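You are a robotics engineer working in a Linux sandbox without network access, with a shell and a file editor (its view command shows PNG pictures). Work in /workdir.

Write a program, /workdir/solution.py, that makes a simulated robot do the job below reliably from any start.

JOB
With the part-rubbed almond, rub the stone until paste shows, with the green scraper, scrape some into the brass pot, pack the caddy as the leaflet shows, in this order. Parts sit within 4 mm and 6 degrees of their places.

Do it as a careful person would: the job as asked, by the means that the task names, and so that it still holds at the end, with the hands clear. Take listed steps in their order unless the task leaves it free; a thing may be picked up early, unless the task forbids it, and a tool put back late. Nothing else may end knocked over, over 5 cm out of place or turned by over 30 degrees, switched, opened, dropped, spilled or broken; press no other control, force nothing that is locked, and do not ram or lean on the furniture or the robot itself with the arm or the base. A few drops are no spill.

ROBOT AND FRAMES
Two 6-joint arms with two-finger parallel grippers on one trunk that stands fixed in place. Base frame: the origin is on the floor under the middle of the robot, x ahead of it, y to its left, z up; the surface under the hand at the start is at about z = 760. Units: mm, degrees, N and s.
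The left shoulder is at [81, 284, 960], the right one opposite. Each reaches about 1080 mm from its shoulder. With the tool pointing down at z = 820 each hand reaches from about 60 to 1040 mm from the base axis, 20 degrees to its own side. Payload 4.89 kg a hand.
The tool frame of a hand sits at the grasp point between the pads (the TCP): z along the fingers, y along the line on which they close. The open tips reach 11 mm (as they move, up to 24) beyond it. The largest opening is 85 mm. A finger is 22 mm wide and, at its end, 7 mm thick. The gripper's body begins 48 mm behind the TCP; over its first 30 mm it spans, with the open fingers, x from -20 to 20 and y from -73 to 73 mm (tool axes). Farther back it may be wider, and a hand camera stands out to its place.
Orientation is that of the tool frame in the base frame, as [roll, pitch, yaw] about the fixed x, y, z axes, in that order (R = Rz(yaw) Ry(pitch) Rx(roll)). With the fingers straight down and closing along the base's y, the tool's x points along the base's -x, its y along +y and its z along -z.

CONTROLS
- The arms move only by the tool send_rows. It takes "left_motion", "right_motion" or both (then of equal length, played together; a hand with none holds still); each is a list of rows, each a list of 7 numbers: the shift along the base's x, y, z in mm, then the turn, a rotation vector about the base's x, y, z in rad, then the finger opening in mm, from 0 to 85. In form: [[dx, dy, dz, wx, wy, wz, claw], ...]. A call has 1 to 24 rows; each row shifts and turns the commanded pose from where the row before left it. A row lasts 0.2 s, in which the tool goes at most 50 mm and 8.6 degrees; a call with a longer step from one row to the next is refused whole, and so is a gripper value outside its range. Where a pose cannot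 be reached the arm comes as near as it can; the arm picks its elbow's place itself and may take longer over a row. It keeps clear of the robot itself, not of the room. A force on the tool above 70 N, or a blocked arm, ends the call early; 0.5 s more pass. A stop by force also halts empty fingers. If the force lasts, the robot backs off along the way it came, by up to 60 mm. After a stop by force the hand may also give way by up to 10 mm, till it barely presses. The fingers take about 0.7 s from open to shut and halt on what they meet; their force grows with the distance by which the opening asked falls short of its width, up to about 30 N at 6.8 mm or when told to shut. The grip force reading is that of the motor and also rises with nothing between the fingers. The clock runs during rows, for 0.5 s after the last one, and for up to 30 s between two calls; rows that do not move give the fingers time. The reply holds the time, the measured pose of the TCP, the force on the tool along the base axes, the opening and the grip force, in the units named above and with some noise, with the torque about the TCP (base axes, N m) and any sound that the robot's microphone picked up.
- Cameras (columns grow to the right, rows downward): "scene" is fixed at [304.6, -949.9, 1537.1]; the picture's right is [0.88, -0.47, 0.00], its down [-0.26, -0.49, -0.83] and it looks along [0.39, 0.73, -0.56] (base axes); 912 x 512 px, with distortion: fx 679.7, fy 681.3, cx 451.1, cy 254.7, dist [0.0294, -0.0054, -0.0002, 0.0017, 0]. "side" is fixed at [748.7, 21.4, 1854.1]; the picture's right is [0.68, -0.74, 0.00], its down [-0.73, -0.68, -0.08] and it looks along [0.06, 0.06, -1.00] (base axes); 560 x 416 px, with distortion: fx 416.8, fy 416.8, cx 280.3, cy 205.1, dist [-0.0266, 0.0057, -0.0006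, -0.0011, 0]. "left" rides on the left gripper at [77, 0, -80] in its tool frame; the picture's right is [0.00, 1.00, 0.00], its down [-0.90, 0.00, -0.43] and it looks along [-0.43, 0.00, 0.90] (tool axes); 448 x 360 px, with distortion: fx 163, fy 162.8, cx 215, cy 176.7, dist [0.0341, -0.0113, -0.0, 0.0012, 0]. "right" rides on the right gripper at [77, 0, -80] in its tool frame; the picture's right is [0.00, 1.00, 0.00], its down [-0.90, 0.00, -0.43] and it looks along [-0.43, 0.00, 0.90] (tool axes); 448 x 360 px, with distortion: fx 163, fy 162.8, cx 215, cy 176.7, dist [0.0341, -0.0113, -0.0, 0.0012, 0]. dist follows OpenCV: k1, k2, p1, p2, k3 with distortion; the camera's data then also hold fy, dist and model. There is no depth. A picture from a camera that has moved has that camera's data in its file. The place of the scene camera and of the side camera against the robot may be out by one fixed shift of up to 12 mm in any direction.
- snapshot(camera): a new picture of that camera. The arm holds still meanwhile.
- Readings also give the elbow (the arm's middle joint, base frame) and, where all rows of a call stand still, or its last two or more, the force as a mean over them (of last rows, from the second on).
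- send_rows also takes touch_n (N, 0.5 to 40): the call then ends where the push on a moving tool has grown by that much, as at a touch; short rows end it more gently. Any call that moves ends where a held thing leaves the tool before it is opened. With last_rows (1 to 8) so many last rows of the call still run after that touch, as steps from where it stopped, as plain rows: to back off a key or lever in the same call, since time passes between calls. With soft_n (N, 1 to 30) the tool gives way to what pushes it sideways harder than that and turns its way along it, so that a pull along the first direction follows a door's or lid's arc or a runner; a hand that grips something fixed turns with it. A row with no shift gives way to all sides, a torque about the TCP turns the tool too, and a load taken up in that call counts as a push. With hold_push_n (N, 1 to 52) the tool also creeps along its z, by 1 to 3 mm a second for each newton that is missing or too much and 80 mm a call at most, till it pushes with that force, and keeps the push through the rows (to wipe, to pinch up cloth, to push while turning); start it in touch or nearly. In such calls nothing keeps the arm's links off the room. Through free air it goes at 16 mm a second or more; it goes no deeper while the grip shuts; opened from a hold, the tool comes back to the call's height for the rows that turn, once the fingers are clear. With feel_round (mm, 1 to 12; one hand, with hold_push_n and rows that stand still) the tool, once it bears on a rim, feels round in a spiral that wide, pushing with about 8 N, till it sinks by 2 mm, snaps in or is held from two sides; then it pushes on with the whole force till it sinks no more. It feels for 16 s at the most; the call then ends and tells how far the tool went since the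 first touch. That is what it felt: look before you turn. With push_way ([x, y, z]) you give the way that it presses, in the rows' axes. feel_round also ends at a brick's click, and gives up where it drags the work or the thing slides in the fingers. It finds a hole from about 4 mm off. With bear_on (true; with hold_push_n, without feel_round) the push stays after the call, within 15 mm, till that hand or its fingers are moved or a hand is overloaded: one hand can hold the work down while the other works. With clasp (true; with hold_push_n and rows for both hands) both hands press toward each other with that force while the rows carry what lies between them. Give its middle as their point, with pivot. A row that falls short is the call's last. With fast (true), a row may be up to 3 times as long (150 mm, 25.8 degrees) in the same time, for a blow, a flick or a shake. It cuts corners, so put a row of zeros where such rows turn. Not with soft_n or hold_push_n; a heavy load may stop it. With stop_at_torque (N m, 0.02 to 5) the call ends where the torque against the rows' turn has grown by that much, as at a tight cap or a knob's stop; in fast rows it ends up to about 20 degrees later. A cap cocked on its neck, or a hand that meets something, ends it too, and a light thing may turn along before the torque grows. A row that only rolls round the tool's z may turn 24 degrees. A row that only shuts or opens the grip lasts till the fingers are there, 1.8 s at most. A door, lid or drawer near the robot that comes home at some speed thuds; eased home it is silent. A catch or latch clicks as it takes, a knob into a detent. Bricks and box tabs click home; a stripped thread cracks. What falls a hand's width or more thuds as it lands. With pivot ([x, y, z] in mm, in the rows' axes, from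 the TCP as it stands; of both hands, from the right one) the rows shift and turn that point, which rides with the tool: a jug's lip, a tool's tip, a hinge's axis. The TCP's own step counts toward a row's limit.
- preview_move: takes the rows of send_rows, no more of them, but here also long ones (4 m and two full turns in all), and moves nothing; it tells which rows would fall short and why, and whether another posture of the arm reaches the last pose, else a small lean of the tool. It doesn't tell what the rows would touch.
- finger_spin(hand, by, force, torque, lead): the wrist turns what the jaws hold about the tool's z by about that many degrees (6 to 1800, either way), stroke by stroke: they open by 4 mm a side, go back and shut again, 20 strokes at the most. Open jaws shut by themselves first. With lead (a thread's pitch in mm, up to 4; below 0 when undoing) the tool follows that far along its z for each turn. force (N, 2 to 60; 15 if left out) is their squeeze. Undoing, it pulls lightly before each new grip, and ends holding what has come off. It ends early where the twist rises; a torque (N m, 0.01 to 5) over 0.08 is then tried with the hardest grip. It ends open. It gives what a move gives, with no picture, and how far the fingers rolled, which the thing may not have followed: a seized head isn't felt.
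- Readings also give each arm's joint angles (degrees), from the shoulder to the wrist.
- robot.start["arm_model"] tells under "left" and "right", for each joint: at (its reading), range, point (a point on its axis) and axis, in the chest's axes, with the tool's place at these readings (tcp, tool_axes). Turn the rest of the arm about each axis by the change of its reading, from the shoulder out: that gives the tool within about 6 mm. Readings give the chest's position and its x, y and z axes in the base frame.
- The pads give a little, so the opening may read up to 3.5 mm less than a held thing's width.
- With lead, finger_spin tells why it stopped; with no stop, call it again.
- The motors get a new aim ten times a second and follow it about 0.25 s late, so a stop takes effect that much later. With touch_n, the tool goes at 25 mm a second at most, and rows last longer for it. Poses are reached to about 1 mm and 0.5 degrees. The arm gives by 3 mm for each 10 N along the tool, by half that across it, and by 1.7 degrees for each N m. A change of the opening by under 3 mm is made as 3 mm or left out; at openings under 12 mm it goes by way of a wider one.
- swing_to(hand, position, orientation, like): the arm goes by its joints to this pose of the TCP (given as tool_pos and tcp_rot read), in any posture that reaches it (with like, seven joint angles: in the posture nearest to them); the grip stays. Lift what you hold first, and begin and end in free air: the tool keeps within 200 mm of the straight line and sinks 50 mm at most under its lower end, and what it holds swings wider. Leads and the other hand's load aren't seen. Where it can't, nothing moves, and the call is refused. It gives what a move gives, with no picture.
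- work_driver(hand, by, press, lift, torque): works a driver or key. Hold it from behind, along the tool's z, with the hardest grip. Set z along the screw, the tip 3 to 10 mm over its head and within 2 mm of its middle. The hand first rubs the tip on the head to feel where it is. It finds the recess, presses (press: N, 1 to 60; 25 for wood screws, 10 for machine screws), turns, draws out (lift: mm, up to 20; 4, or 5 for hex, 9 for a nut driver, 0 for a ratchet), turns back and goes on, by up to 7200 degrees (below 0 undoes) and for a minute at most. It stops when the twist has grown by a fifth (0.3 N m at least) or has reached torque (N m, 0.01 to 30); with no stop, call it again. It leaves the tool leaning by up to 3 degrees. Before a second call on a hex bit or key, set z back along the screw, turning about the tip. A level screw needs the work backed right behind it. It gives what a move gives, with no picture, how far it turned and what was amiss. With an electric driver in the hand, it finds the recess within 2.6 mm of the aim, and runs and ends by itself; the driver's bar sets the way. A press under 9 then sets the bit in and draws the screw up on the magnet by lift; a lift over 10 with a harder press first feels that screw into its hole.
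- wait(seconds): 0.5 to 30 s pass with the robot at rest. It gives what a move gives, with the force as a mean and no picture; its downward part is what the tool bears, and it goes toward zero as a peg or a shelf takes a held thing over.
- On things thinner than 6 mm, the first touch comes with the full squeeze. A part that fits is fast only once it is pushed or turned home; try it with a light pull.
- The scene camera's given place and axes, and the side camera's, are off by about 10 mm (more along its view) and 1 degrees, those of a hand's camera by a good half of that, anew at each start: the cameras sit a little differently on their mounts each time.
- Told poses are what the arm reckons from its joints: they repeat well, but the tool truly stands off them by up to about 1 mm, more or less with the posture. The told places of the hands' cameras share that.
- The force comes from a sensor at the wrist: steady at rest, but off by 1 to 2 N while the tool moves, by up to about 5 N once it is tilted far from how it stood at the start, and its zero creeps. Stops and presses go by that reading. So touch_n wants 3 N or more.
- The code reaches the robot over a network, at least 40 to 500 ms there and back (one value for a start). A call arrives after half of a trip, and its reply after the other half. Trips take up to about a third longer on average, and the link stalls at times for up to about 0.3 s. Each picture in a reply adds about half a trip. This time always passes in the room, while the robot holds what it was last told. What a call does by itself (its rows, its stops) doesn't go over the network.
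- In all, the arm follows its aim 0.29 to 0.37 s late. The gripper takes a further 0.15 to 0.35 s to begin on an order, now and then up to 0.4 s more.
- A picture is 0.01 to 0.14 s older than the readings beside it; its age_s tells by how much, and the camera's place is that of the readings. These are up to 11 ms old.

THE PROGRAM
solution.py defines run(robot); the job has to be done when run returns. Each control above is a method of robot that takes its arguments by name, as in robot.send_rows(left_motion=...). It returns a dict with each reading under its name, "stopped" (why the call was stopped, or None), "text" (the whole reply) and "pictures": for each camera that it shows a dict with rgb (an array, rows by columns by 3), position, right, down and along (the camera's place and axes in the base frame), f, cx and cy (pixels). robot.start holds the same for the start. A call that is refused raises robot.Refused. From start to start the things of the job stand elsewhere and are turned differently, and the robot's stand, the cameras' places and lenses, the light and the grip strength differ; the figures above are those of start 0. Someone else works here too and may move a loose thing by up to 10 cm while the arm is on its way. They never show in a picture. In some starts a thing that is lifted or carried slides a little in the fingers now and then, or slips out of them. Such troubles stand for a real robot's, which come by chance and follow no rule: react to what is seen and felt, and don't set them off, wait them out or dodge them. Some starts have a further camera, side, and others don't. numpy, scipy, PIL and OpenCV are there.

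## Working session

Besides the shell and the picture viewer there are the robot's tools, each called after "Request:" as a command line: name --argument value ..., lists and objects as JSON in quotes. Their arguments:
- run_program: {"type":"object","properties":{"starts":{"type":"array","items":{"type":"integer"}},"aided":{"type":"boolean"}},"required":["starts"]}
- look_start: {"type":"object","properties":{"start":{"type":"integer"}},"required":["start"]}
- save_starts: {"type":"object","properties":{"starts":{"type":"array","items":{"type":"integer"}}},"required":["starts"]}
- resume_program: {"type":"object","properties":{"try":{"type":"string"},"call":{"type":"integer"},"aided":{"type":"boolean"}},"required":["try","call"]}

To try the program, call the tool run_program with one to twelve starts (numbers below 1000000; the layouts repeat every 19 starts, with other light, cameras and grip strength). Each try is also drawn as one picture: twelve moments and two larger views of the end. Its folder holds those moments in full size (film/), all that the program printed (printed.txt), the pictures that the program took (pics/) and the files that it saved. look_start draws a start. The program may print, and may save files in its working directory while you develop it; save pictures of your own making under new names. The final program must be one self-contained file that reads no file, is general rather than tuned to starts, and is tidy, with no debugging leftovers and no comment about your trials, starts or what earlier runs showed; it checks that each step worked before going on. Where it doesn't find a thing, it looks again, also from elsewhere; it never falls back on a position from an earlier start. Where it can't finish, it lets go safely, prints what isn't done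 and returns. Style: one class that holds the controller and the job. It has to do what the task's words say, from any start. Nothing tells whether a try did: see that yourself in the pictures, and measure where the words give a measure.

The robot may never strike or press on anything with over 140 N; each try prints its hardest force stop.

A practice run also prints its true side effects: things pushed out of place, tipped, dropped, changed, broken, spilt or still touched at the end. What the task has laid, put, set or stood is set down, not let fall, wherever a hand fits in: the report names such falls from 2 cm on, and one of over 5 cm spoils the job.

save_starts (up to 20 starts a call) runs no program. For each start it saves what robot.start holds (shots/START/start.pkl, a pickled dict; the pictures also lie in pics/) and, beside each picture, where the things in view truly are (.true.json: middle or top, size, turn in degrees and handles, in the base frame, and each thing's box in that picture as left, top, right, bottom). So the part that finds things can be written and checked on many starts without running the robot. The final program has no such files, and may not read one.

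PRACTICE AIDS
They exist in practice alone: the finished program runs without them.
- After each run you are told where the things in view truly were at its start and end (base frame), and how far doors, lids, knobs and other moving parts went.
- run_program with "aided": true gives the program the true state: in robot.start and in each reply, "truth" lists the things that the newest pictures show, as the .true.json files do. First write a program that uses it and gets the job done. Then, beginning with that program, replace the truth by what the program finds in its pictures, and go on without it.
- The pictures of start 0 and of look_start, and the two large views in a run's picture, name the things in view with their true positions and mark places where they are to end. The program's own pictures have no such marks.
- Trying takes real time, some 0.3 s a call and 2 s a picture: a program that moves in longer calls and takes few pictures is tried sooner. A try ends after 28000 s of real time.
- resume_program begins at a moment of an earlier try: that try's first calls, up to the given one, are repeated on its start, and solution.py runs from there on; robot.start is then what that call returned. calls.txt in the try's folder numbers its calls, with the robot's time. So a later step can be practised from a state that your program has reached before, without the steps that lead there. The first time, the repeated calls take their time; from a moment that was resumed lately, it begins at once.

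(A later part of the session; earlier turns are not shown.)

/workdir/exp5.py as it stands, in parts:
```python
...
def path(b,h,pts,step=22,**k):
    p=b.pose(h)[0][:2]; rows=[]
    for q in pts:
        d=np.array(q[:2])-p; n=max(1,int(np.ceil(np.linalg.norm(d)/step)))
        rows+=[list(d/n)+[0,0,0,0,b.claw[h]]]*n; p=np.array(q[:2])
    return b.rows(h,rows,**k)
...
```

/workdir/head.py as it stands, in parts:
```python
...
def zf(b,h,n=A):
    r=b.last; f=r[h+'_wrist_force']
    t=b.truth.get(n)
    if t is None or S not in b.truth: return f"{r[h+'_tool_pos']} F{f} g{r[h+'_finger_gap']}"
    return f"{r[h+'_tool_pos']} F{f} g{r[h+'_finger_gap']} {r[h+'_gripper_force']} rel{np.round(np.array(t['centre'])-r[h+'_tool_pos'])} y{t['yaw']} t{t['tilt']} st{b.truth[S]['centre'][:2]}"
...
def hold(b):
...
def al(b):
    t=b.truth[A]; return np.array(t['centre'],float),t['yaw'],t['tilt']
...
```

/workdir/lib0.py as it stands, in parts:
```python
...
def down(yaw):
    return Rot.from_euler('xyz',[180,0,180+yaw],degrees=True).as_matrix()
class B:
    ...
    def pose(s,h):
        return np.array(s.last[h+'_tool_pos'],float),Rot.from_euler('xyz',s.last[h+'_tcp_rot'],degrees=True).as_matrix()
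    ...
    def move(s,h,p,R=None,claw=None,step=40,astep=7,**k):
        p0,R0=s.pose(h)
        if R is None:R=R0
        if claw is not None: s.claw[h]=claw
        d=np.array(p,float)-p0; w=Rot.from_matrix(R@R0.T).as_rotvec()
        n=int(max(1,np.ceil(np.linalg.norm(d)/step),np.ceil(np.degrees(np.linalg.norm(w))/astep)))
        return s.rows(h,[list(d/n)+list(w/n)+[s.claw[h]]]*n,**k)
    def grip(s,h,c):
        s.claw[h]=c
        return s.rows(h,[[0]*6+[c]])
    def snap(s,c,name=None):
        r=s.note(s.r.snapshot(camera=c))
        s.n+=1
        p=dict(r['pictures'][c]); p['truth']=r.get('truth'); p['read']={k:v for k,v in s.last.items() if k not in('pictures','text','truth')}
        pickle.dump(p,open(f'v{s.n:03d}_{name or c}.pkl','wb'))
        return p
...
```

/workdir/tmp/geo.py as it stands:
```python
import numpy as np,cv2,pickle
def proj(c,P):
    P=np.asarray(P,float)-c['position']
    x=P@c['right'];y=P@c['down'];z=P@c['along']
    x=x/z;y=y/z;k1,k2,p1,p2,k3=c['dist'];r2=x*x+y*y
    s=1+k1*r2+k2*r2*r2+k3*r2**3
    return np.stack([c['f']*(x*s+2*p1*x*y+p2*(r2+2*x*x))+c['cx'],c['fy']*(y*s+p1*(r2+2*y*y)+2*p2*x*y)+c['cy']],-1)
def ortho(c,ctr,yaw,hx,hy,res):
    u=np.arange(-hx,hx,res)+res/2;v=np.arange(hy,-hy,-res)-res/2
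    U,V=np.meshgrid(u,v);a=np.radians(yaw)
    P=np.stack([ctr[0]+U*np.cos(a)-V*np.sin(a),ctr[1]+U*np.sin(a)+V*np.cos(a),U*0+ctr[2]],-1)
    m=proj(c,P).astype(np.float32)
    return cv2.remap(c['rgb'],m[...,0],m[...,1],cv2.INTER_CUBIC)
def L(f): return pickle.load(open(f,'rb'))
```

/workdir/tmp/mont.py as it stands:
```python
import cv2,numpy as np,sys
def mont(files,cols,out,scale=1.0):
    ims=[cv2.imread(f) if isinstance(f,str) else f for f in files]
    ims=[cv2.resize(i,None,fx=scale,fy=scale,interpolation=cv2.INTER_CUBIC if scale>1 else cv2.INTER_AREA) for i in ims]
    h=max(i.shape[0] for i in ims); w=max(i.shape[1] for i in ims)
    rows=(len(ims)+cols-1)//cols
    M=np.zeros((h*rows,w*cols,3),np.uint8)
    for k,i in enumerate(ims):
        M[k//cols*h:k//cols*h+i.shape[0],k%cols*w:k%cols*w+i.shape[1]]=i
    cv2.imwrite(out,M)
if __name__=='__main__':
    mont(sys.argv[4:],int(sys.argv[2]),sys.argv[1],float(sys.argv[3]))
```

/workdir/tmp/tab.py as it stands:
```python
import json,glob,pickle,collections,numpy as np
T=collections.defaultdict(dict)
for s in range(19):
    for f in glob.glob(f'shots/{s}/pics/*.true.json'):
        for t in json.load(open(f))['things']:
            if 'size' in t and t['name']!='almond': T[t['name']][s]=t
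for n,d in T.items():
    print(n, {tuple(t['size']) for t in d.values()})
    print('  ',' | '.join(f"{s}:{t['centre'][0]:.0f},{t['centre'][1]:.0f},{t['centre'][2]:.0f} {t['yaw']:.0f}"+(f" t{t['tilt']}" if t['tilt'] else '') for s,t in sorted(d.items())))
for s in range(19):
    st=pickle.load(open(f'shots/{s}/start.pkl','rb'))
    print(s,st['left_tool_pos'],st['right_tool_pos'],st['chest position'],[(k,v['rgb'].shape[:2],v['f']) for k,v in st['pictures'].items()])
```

View /workdir/start0/pics/000_scene.png

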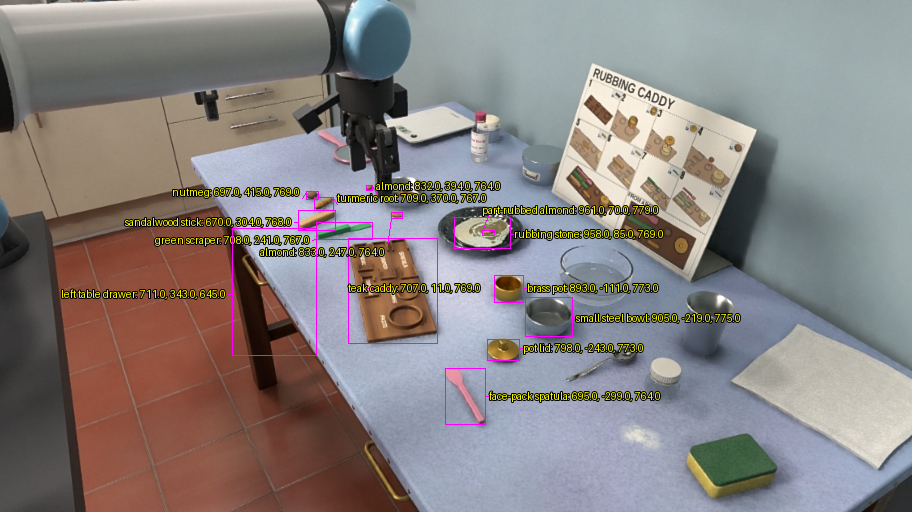

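```bash
cd /workdir; ls runs/003_start0; cat tmp/vm.py; python3 -c "
import json
t=json.load(open('shots/0/pics/000_side.true.json')) if __import__('os').path.exists('shots/0/pics/000_side.true.json') else None
print(json.dumps(t)[:6000])"; ls shots/0 shots/0/pics
```

```text
calls.txt
film.png
printed.txt
solution.py
v001_scraper.pkl
v002_scraper2.pkl
v003_turm.pkl
v004_caddy.pkl
v005_caddy2.pkl
v006_caddy3.pkl
v007_stone.pkl
v008_stone2.pkl
v009_stone3.pkl
v010_pot.pkl
v011_lid.pkl
v012_spat.pkl
v013_caddy4.pkl
v014_leaf.pkl
v015_leaf2.pkl
import sys,pickle,cv2,glob
sys.path.insert(0,'/workdir/tmp')
from mont import mont
out,cols,sc=sys.argv[1],int(sys.argv[2]),float(sys.argv[3])
mont([pickle.load(open(f,'rb'))['rgb'][...,::-1] for f in sys.argv[4:]],cols,out,sc)
{"time_s": 0.0, "things": [{"name": "part-rubbed almond", "centre": [961.0, 70.0, 779.0], "size": [24.0, 12.0, 7.0], "yaw": 171.0, "tilt": 0, "foot_top_z": [775.0, 783.0], "box": [317, 162, 325, 168]}, {"name": "rubbing stone", "centre": [958.0, 85.0, 769.0], "size": [111.0, 122.0, 13.0], "yaw": -67.0, "tilt": 0, "foot_top_z": [763.0, 775.0], "box": [293, 140, 336, 186]}, {"name": "green scraper", "centre": [708.0, 241.0, 767.0], "size": [120.0, 20.0, 14.0], "yaw": 0.0, "tilt": 0, "foot_top_z": [760.0, 774.0], "box": [189, 173, 226, 210]}, {"name": "brass pot", "centre": [893.0, -111.0, 773.0], "size": [52.0, 52.0, 26.0], "yaw": -72.0, "tilt": 0, "foot_top_z": [760.0, 786.0], "box": [343, 222, 365, 242]}, {"name": "teak caddy", "centre": [707.0, 11.0, 769.0], "size": [300.0, 120.0, 19.0], "yaw": -106.0, "tilt": 0, "foot_top_z": [760.0, 779.0], "box": [222, 192, 320, 314]}, {"name": "face-pack spatula", "centre": [695.0, -299.0, 764.0], "size": [126.0, 23.0, 8.0], "yaw": 83.0, "tilt": 0, "foot_top_z": [760.0,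 768.0], "box": [337, 317, 372, 358]}, {"name": "sandalwood stick", "centre": [670.0, 304.0, 768.0], "size": [85.0, 19.0, 17.0], "yaw": 15.0, "tilt": 0, "foot_top_z": [760.0, 777.0], "box": [169, 171, 190, 201]}, {"name": "turmeric root", "centre": [709.0, 370.0, 767.0], "size": [54.0, 15.0, 13.0], "yaw": 26.0, "tilt": 0, "foot_top_z": [760.0, 773.0], "box": [167, 148, 177, 168]}, {"name": "nutmeg", "centre": [697.0, 415.0, 769.0], "size": [26.0, 20.0, 17.0], "yaw": -7.0, "tilt": 0, "foot_top_z": [760.0, 777.0], "box": [152, 146, 162, 154]}, {"name": "pot lid", "centre": [798.0, -243.0, 773.0], "size": [53.0, 53.0, 26.0], "yaw": -61.0, "tilt": 0, "foot_top_z": [760.0, 786.0], "box": [356, 283, 376, 304]}, {"name": "small steel bowl", "centre": [905.0, -219.0, 775.0], "size": [80.0, 80.0, 31.0], "yaw": -87.0, "tilt": 0, "foot_top_z": [760.0, 791.0], "box": [373, 242, 405, 273]}, {"name": "almond", "centre": [832.0, 394.0, 764.0], "size": [25.0, 13.0, 8.0], "yaw": 33.0, "tilt": 15, "foot_top_z": [758.0, 769.0], "box": [196, 115, 201, 123]}, {"name": "almond", "centre": [833.0, 247.0, 764.0], "size": [25.0, 14.0, 8.0], "yaw": -47.0, "tilt": 14, "foot_top_z": [758.0, 770.0], "box": [233, 153, 243, 158]}, {"name": "left table drawer", "centre": [711.0, 343.0, 645.0], "handles": [[519.0, 334.0, 663.0]], "moves": "slides", "axis": [-1.0, -0.05, 0.0], "now": 0.0, "shut_open": [0.0, 300.0]}]}
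shots/0:
pics
start.pkl

shots/0/pics:
000_left.json
000_left.png
000_left.true.json
000_right.json
000_right.png
000_right.true.json
000_scene.json
000_scene.png
000_scene.true.json
000_side.json
000_side.png
000_side.true.json
```

```bash
cd /workdir; cat > tmp/c1.py <<'E'
import sys; sys.path.insert(0,'tmp')
from geo import *
import glob
ims=[]
for f in sorted(glob.glob('runs/003_start0/v*.pkl')):
    c=L(f); print(f,c['position'],c['along'])
    if 'cad' in f:
        tr=c['truth']; tr=tr['things'] if isinstance(tr,dict) else tr
        t=[x for x in tr if x['name']=='teak caddy'][0]
        ims.append(ortho(c,[t['centre'][0],t['centre'][1],770],t['yaw'],165,75,0.3))
print(t)
cv2.imwrite('tmp/o.png',np.vstack(ims)[...,::-1])
E
python3 tmp/c1.py
```

```text
runs/003_start0/v001_scraper.pkl [671.7 240.7 946.2] [ 4.293e-01 -4.000e-04 -9.031e-01]
runs/003_start0/v002_scraper2.pkl [748.6 165.4 897.8] [-0.0025  0.4308 -0.9025]
runs/003_start0/v003_turm.pkl [673.  369.4 896.2] [ 0.4311 -0.0043 -0.9022]
runs/003_start0/v004_caddy.pkl [670.5   9.9 967.7] [ 4.312e-01  7.000e-04 -9.023e-01]
runs/003_start0/v005_caddy2.pkl [670.5  91.3 888.4] [ 4.312e-01 -4.000e-04 -9.023e-01]
runs/003_start0/v006_caddy3.pkl [6.709e+02 3.000e-01 8.886e+02] [ 4.306e-01  9.000e-04 -9.025e-01]
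runs/003_start0/v007_stone.pkl [827.6  64.  933.4] [ 4.324e-01 -8.000e-04 -9.017e-01]
runs/003_start0/v008_stone2.pkl [829.5  65.1 931.1] [ 0.4361 -0.0024 -0.8999]
runs/003_start0/v009_stone3.pkl [829.3  65.3 931.2] [ 0.4351 -0.002  -0.9004]
runs/003_start0/v010_pot.pkl [ 816.8 -110.9  913.2] [ 4.295e-01 -8.000e-04 -9.030e-01]
runs/003_start0/v011_lid.pkl [ 722.2 -242.8  913. ] [ 4.312e-01 -7.000e-04 -9.023e-01]
runs/003_start0/v012_spat.pkl [ 659.1 -298.9  904.8] [ 4.307e-01 -8.000e-04 -9.025e-01]
runs/003_start0/v013_caddy4.pkl [671.4 -79.2 889.1] [ 4.307e-01 -6.000e-04 -9.025e-01]
runs/003_start0/v014_leaf.pkl [918.4 -59.7 967.1] [ 8.819e-01 -7.000e-04 -4.716e-01]
runs/003_start0/v015_leaf2.pkl [930.2 -69.1 952.3] [ 0.8995  0.0013 -0.4369]
{'name': 'teak caddy', 'centre': [707.0, 11.0, 769.0], 'size': [300.0, 120.0, 19.0], 'yaw': -106.0, 'tilt': 0, 'foot_top_z': [760.0, 779.0]}
```

View /workdir/tmp/o.png

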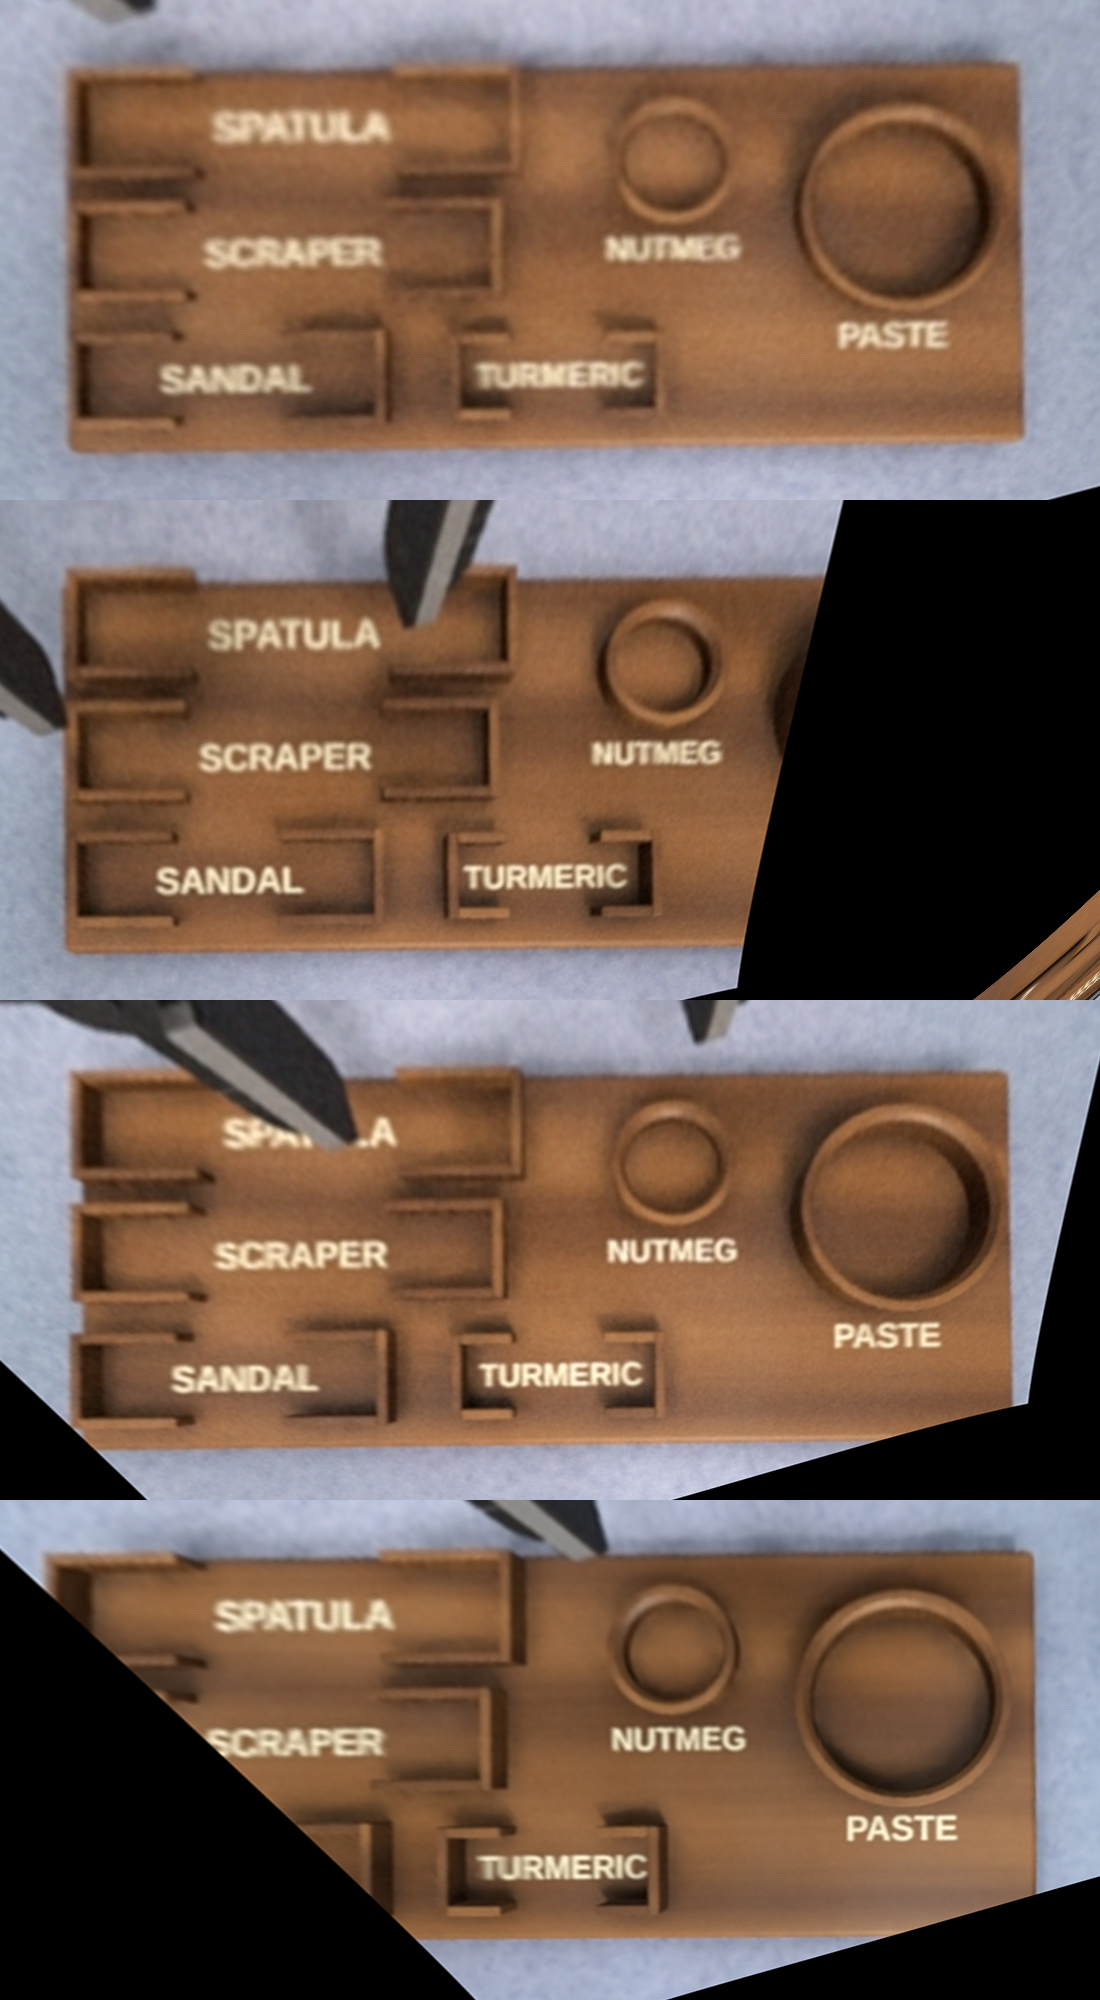

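View /workdir/start0/pics/000_side.png

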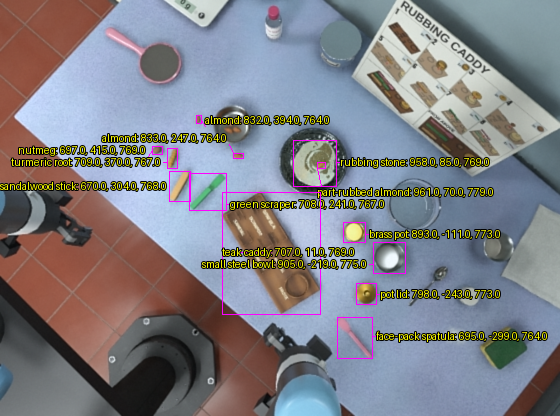

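View /workdir/start0/pics/000_right.png

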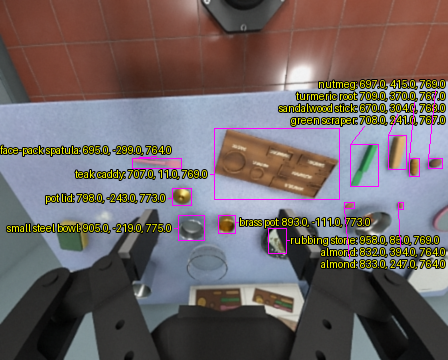

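```bash
cd /workdir; cat > e17.py <<'E'
def tilted(yaw,out,th):
    ax=np.array([np.sin(np.radians(out)),-np.cos(np.radians(out)),0])
    return Rot.from_rotvec(ax*np.radians(th)).as_matrix()@down(yaw)
def run(robot):
    b=B(robot); h='right'; T=b.truth
    a,yaw,_=al(b); v=a[:2]-[60,-420]; D=np.linalg.norm(v); out=np.degrees(np.arctan2(v[1],v[0]))
    th=float(np.interp(D+15,[922,944,966,1006,1040,1066],[0,5,10,20,30,45])); gap=8
    print('D',D,'th',th,'out',out,'yaw',yaw)
    home=a.copy()
    look=a+[-70,-35,90]
    b.move(h,look,tilted(out,out,10),50); b.snap(h,'before')
    hold(b)
    tot=0
    for rep in range(10):
        a,yaw,t=al(b); yaw=(yaw-out+90)%180-90+out
        if t>10 or a[2]<777: print('bad',a,t); break
        y1=yaw+np.clip(out-yaw,-15,15); y2=y1+np.clip(out-y1,-40,40)
        R=tilted(y1,out,th); c=np.array([10.5 if th>3 else 0,0,24.2])
        p=np.array([a[0],a[1],780])-R@c
        b.move(h,p+[0,0,10],R,20 if rep==0 else gap)
        if rep==0: b.grip(h,gap)
        b.move(h,p+[0,0,6],R)
        f0=b.last[h+'_wrist_force'][2]
        b.move(h,p+[0,0,-7],R,touch_n=3,step=1.5); print('==',rep,'f0',f0,'tipz %.1f'%(b.pose(h)[0]+R@c)[2],zf(b,h))
        for k in range(4):
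            f=b.last[h+'_wrist_force'][2]-f0; dz=-np.clip(4-f,-3,3)*0.25
            q,Rq=b.pose(h); tip=q+Rq@c
            ang=np.arange(25)*2*np.pi/8
            P=np.outer(15*np.sin(ang),down(y1)[:,1])
            back=(home-tip)*[1,1,0]; back*=min(1,5/max(np.linalg.norm(back),1e-6))
            P+=np.outer(np.arange(25)/24,back)
            R2=tilted(y2,out,th); w=Rot.from_matrix(R2@R.T).as_rotvec()/24
            rows=[[d[0],d[1],dz if i==0 else 0,*w,gap] for i,d in enumerate(np.diff(P,axis=0))]
            b.rows(h,rows,pivot=[float(x) for x in Rq@c]); R=R2; y1=y2; y2=y1+np.clip(out-y1,-40,40)
            q,Rq=b.pose(h); rel=down(y1).T@(al(b)[0]-q-Rq@c)
            print('  ',np.round(rel,1),'dyaw %.0f'%((al(b)[1]-y1+90)%180-90),'tipz %.1f'%(q+Rq@c)[2],zf(b,h))
            if np.abs(rel[:2]).max()>5: break
            tot+=180
        b.move(h,b.pose(h)[0]+[0,0,14])
        if tot>4000: break
    print('total',tot,b.last['clock'])
    b.move(h,look,tilted(out,out,10),50); b.snap(h,'after')
    b.move(h,look+[20,10,-35],tilted(out,out,25),50); b.snap(h,'after2')
E
cat lib0.py head.py e17.py > solution.py; python3 tmp/tab.py 2>/dev/null | head -60
```

```text
part-rubbed almond {(24.0, 12.0, 7.0)}
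   0:961,70,779 171 | 1:973,1,779 157 | 2:874,-19,779 -175 | 3:887,-77,779 121 | 4:884,-7,779 166 | 5:900,-176,779 122 | 6:886,-241,779 152 | 7:909,-246,779 129 | 8:933,-2,779 143 | 9:919,-46,779 133 | 10:846,-130,779 137 | 11:850,43,779 -173 | 12:806,-218,779 145 | 13:886,-120,779 136 | 14:924,-33,779 116 | 15:853,-51,779 141 | 16:932,-37,779 136 | 17:789,-202,779 149 | 18:904,-156,779 144
rubbing stone {(111.0, 122.0, 13.0)}
   0:958,85,769 -67 | 1:974,16,769 -81 | 2:868,-6,769 -53 | 3:896,-65,769 -117 | 4:882,8,769 -72 | 5:908,-164,769 -116 | 6:887,-227,769 -86 | 7:916,-234,769 -109 | 8:937,12,769 -95 | 9:925,-33,769 -105 | 10:851,-116,769 -101 | 11:843,56,769 -51 | 12:809,-204,769 -93 | 13:892,-106,769 -102 | 14:934,-22,769 -122 | 15:857,-37,769 -97 | 16:937,-23,769 -102 | 17:791,-188,769 -89 | 18:908,-142,769 -94
green scraper {(120.0, 20.0, 14.0)}
   0:708,241,767 0 | 1:736,148,767 -174 | 2:632,135,767 -14 | 3:672,77,767 172 | 4:600,193,767 -10 | 5:720,11,767 1 | 6:631,-20,767 -6 | 7:667,4,767 -3 | 8:657,200,767 0 | 9:709,105,767 167 | 10:667,83,767 -9 | 11:520,149,767 -153 | 12:518,16,767 95 | 13:664,46,767 155 | 14:645,119,767 168 | 15:602,102,767 -179 | 16:684,168,767 6 | 17:529,-42,767 14 | 18:713,49,767 1
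brass pot {(52.0, 52.0, 26.0)}
   0:893,-111,773 -72 | 1:899,-197,773 -91 | 2:783,-191,773 -80 | 3:805,-251,773 -83 | 4:818,-152,773 -70 | 5:804,-363,773 -68 | 6:791,-370,773 -94 | 7:844,-373,773 -104 | 8:809,-135,773 -100 | 9:870,-246,773 -111 | 10:816,-266,773 -95 | 11:737,-158,773 -104 | 12:716,-367,773 -85 | 13:835,-297,773 -98 | 14:808,-229,773 -96 | 15:791,-257,773 -93 | 16:832,-174,773 -98 | 17:690,-403,773 -92 | 18:877,-282,773 -103
teak caddy {(300.0, 120.0, 19.0)}
   0:707,11,769 -106 | 1:758,-52,769 -90 | 2:608,-102,769 71 | 3:659,-120,769 -106 | 4:613,-37,769 -70 | 5:628,-182,769 105 | 6:604,-221,769 -60 | 7:655,-200,769 -127 | 8:676,-18,769 -84 | 9:686,-113,769 -89 | 10:616,-126,769 -111 | 11:603,-62,769 -88 | 12:561,-224,769 -99 | 13:643,-166,769 -113 | 14:675,-73,769 -89 | 15:673,-91,769 -93 | 16:709,-25,769 -87 | 17:582,-246,769 -97 | 18:720,-129,769 -87
face-pack spatula {(126.0, 23.0, 8.0)}
   0:695,-299,764 83 | 1:769,-372,764 163 | 2:721,-397,764 -4 | 3:574,-424,764 -93 | 4:710,-356,764 107 | 5:598,-519,764 154 | 6:614,-547,764 13 | 7:645,-519,764 -169 | 8:683,-356,764 -155 | 9:744,-419,764 -29 | 10:676,-447,764 173 | 11:651,-345,764 8 | 12:527,-519,764 95 | 13:704,-491,764 0 | 14:703,-404,764 4 | 15:603,-411,764 -61 | 16:728,-348,764 178 | 17:504,-569,764 -110 | 18:720,-485,764 -96
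sandalwood stick {(85.0, 19.0, 17.0)}
   0:670,304,768 15 | 1:716,233,768 -10 | 2:646,201,768 11 | 3:688,165,768 15 | 4:592,259,768 7 | 5:699,73,768 -21 | 6:644,42,768 -158 | 7:694,57,768 150 | 8:701,253,768 10 | 9:700,181,768 14 | 10:605,152,768 31 | 11:560,254,768 -163 | 12:608,44,768 6 | 13:676,114,768 177 | 14:652,184,768 178 | 15:693,171,768 13 | 16:717,234,768 22 | 17:592,52,768 8 | 18:734,109,768 149
turmeric root {(54.0, 15.0, 13.0)}
   0:709,370,767 26 | 1:742,297,767 19 | 2:590,239,767 23 | 3:704,234,767 -3 | 4:630,319,767 33 | 5:741,133,767 7 | 6:692,118,767 -23 | 7:708,131,767 19 | 8:731,310,767 -33 | 9:737,249,767 -12 | 10:657,216,767 -3 | 11:599,316,767 -17 | 12:605,128,767 -15 | 13:706,183,767 5 | 14:688,270,767 11 | 15:692,232,767 -21 | 16:744,306,767 9 | 17:601,101,767 -5 | 18:728,169,767 -7
nutmeg {(26.0, 20.0, 17.0)}
   0:697,415,769 -7 | 1:722,349,769 7 | 2:620,295,769 -27 | 3:685,288,769 12 | 4:639,373,769 23 | 5:696,188,769 -30 | 6:660,177,769 -11 | 7:736,189,769 -18 | 8:716,366,769 0 | 9:734,316,769 -8 | 10:669,285,769 5 | 11:592,366,769 -10 | 12:582,177,769 13 | 13:699,224,769 -16 | 14:720,310,769 12 | 15:677,284,769 -14 | 16:682,335,769 18 | 17:579,169,769 -4 | 18:735,241,769 -13
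pot lid {(53.0, 53.0, 26.0)}
   0:798,-243,773 -61 | 1:848,-283,773 -81 | 2:687,-313,773 -86 | 3:695,-333,773 -84 | 4:661,-251,773 -91 | 5:688,-416,773 -111 | 6:628,-462,773 -88 | 7:703,-422,773 -95 | 8:685,-228,773 -97 | 9:731,-322,773 -83 | 10:664,-343,773 -95 | 11:688,-268,773 -71 | 12:620,-447,773 -91 | 13:699,-404,773 -99 | 14:703,-315,773 -95 | 15:631,-293,773 -86 | 16:733,-227,773 -93 | 17:584,-474,773 -89 | 18:724,-364,773 -100
small steel bowl {(80.0, 80.0, 31.0)}
   0:905,-219,775 -87 | 5:817,-458,775 -96 | 6:795,-486,775 -94 | 7:831,-475,775 -96 | 10:816,-368,775 -90 | 12:735,-466,775 -92 | 13:837,-414,775 -90 | 17:720,-497,775 -94
wide steel bowl {(100.0, 100.0, 32.0)}
   1:910,251,776 -84 | 2:787,210,776 -83 | 3:853,158,776 -95 | 4:795,266,776 -86 | 6:829,43,776 -94 | 8:872,250,776 -91 | 9:879,194,776 -89 | 10:813,162,776 -90 | 11:744,270,776 -83 | 12:753,63,776 -92 | 13:835,116,776 -90 | 14:858,207,776 -88 | 15:828,189,776 -93 | 16:867,245,776 -90 | 17:753,32,776 -94 | 18:872,127,776 -89
teaspoon {(140.0, 29.0, 14.0)}
   5:814,-588,767 -10
hand mirror {(235.0, 115.0, 12.0)}
   15:838,514,766 -85
0 [497.2, 350.2, 1038.0] [621.7, -144.8, 1085.3] [-0.2, -0.0, 960.0] [('scene', (512, 912), 679.7), ('right', (360, 448), 163.0), ('left', (360, 448), 163.0), ('side', (416, 560), 416.8)]
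1 [605.7, 349.5, 1051.8] [535.2, -166.2, 1085.0] [0.0, -0.0, 960.1] [('scene', (512, 912), 679.7), ('right', (360, 448), 163.0), ('left', (360, 448), 163.0), ('side', (416, 560), 538.5)]
2 [605.0, 275.4, 1027.9] [610.4, -252.5, 1086.6] [0.0, 0.1, 959.9] [('scene', (512, 912), 640.0), ('right', (360, 448), 163.0), ('left', (360, 448), 163.0), ('side', (416, 560), 400.8)]
3 [637.5, 174.0, 1018.9] [517.9, -213.2, 1103.1] [0.0, -0.0, 959.9] [('scene', (512, 912), 495.4), ('right', (360, 448), 163.0), ('left', (360, 448), 163.0), ('side', (416, 560), 376.7)]
4 [602.7, 302.0, 1014.5] [639.5, -255.4, 1054.9] [-0.0, 0.1, 960.1] [('scene', (512, 912), 477.5), ('right', (360, 448), 163.0), ('left', (360, 448), 163.0), ('side', (416, 560), 405.8)]
5 [553.2, 90.0, 1054.7] [590.2, -408.3, 997.5] [0.0, -0.1, 960.1] [('scene', (512, 912), 513.0), ('right', (360, 448), 163.0), ('left', (360, 448), 163.0), ('side', (416, 560), 378.6)]
6 [602.5, 131.9, 1013.8] [626.7, -410.8, 1026.8] [-0.0, -0.0, 960.0] [('scene', (512, 912), 679.7), ('right', (360, 448), 163.0), ('left', (360, 448), 163.0), ('side', (416, 560), 417.0)]
7 [547.5, 119.2, 1089.9] [604.2, -352.7, 1085.5] [-0.1, -0.0, 960.0] [('scene', (512, 912), 546.8), ('right', (360, 448), 163.0), ('left', (360, 448), 163.0), ('side', (416, 560), 406.9)]
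8 [569.1, 242.9, 1036.7] [516.1, -218.7, 1015.5] [-0.1, 0.2, 959.9] [('scene', (512, 912), 505.4), ('right', (360, 448), 163.0), ('left', (360, 448), 163.0), ('side', (416, 560), 530.5)]
9 [634.1, 282.7, 1042.0] [527.7, -187.4, 1075.7] [-0.0, -0.1, 960.0] [('scene', (512, 912), 679.7), ('right', (360, 448), 163.0), ('left', (360, 448), 163.0), ('side', (416, 560), 403.7)]
10 [530.3, 182.0, 1079.6] [559.1, -364.8, 1081.5] [-0.2, -0.0, 960.1] [('scene', (512, 912), 559.1), ('right', (360, 448), 163.0), ('left', (360, 448), 163.0), ('side', (416, 560), 415.6)]
11 [544.2, 239.9, 1019.5] [540.1, -150.1, 1072.7] [0.0, -0.1, 960.0] [('scene', (512, 912), 548.9), ('right', (360, 448), 163.0), ('left', (360, 448), 163.0), ('side', (416, 560), 413.0)]
12 [556.8, 63.8, 1068.2] [520.6, -358.5, 1028.5] [-0.1, 0.0, 960.0] [('scene', (512, 912), 490.4), ('right', (360, 448), 163.0), ('left', (360, 448), 163.0), ('side', (416, 560), 408.1)]
13 [669.0, 246.0, 1008.2] [682.5, -320.4, 1016.0] [-0.1, 0.1, 960.0] [('scene', (512, 912), 621.0), ('right', (360, 448), 163.0), ('left', (360, 448), 163.0), ('side', (416, 560), 548.3)]
14 [627.1, 297.2, 1097.6] [524.2, -198.7, 1024.1] [0.0, -0.2, 959.9] [('scene', (512, 912), 679.7), ('right', (360, 448), 163.0), ('left', (360, 448), 163.0), ('side', (416, 560), 418.4)]
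15 [725.3, 354.2, 999.3] [516.0, -218.2, 1073.9] [0.1, -0.0, 960.2] [('scene', (512, 912), 556.2), ('right', (360, 448), 163.0), ('left', (360, 448), 163.0), ('side', (416, 560), 418.2)]
16 [678.8, 343.1, 1068.9] [573.8, -247.0, 1092.7] [0.0, 0.0, 959.9] [('scene', (512, 912), 524.5), ('right', (360, 448), 163.0), ('left', (360, 448), 163.0), ('side', (416, 560), 523.2)]
17 [547.9, 118.7, 1063.4] [541.0, -475.3, 1062.9] [-0.1, 0.1, 960.2] [('scene', (512, 912), 473.1), ('right', (360, 448), 163.0), ('left', (360, 448), 163.0), ('side', (416, 560), 548.3)]
18 [595.0, 140.4, 1019.0] [511.1, -305.3, 1037.3] [0.1, -0.3, 960.0] [('scene', (512, 912), 515.6), ('right', (360, 448), 163.0), ('left', (360, 448), 163.0), ('side', (416, 560), 388.5)]
```

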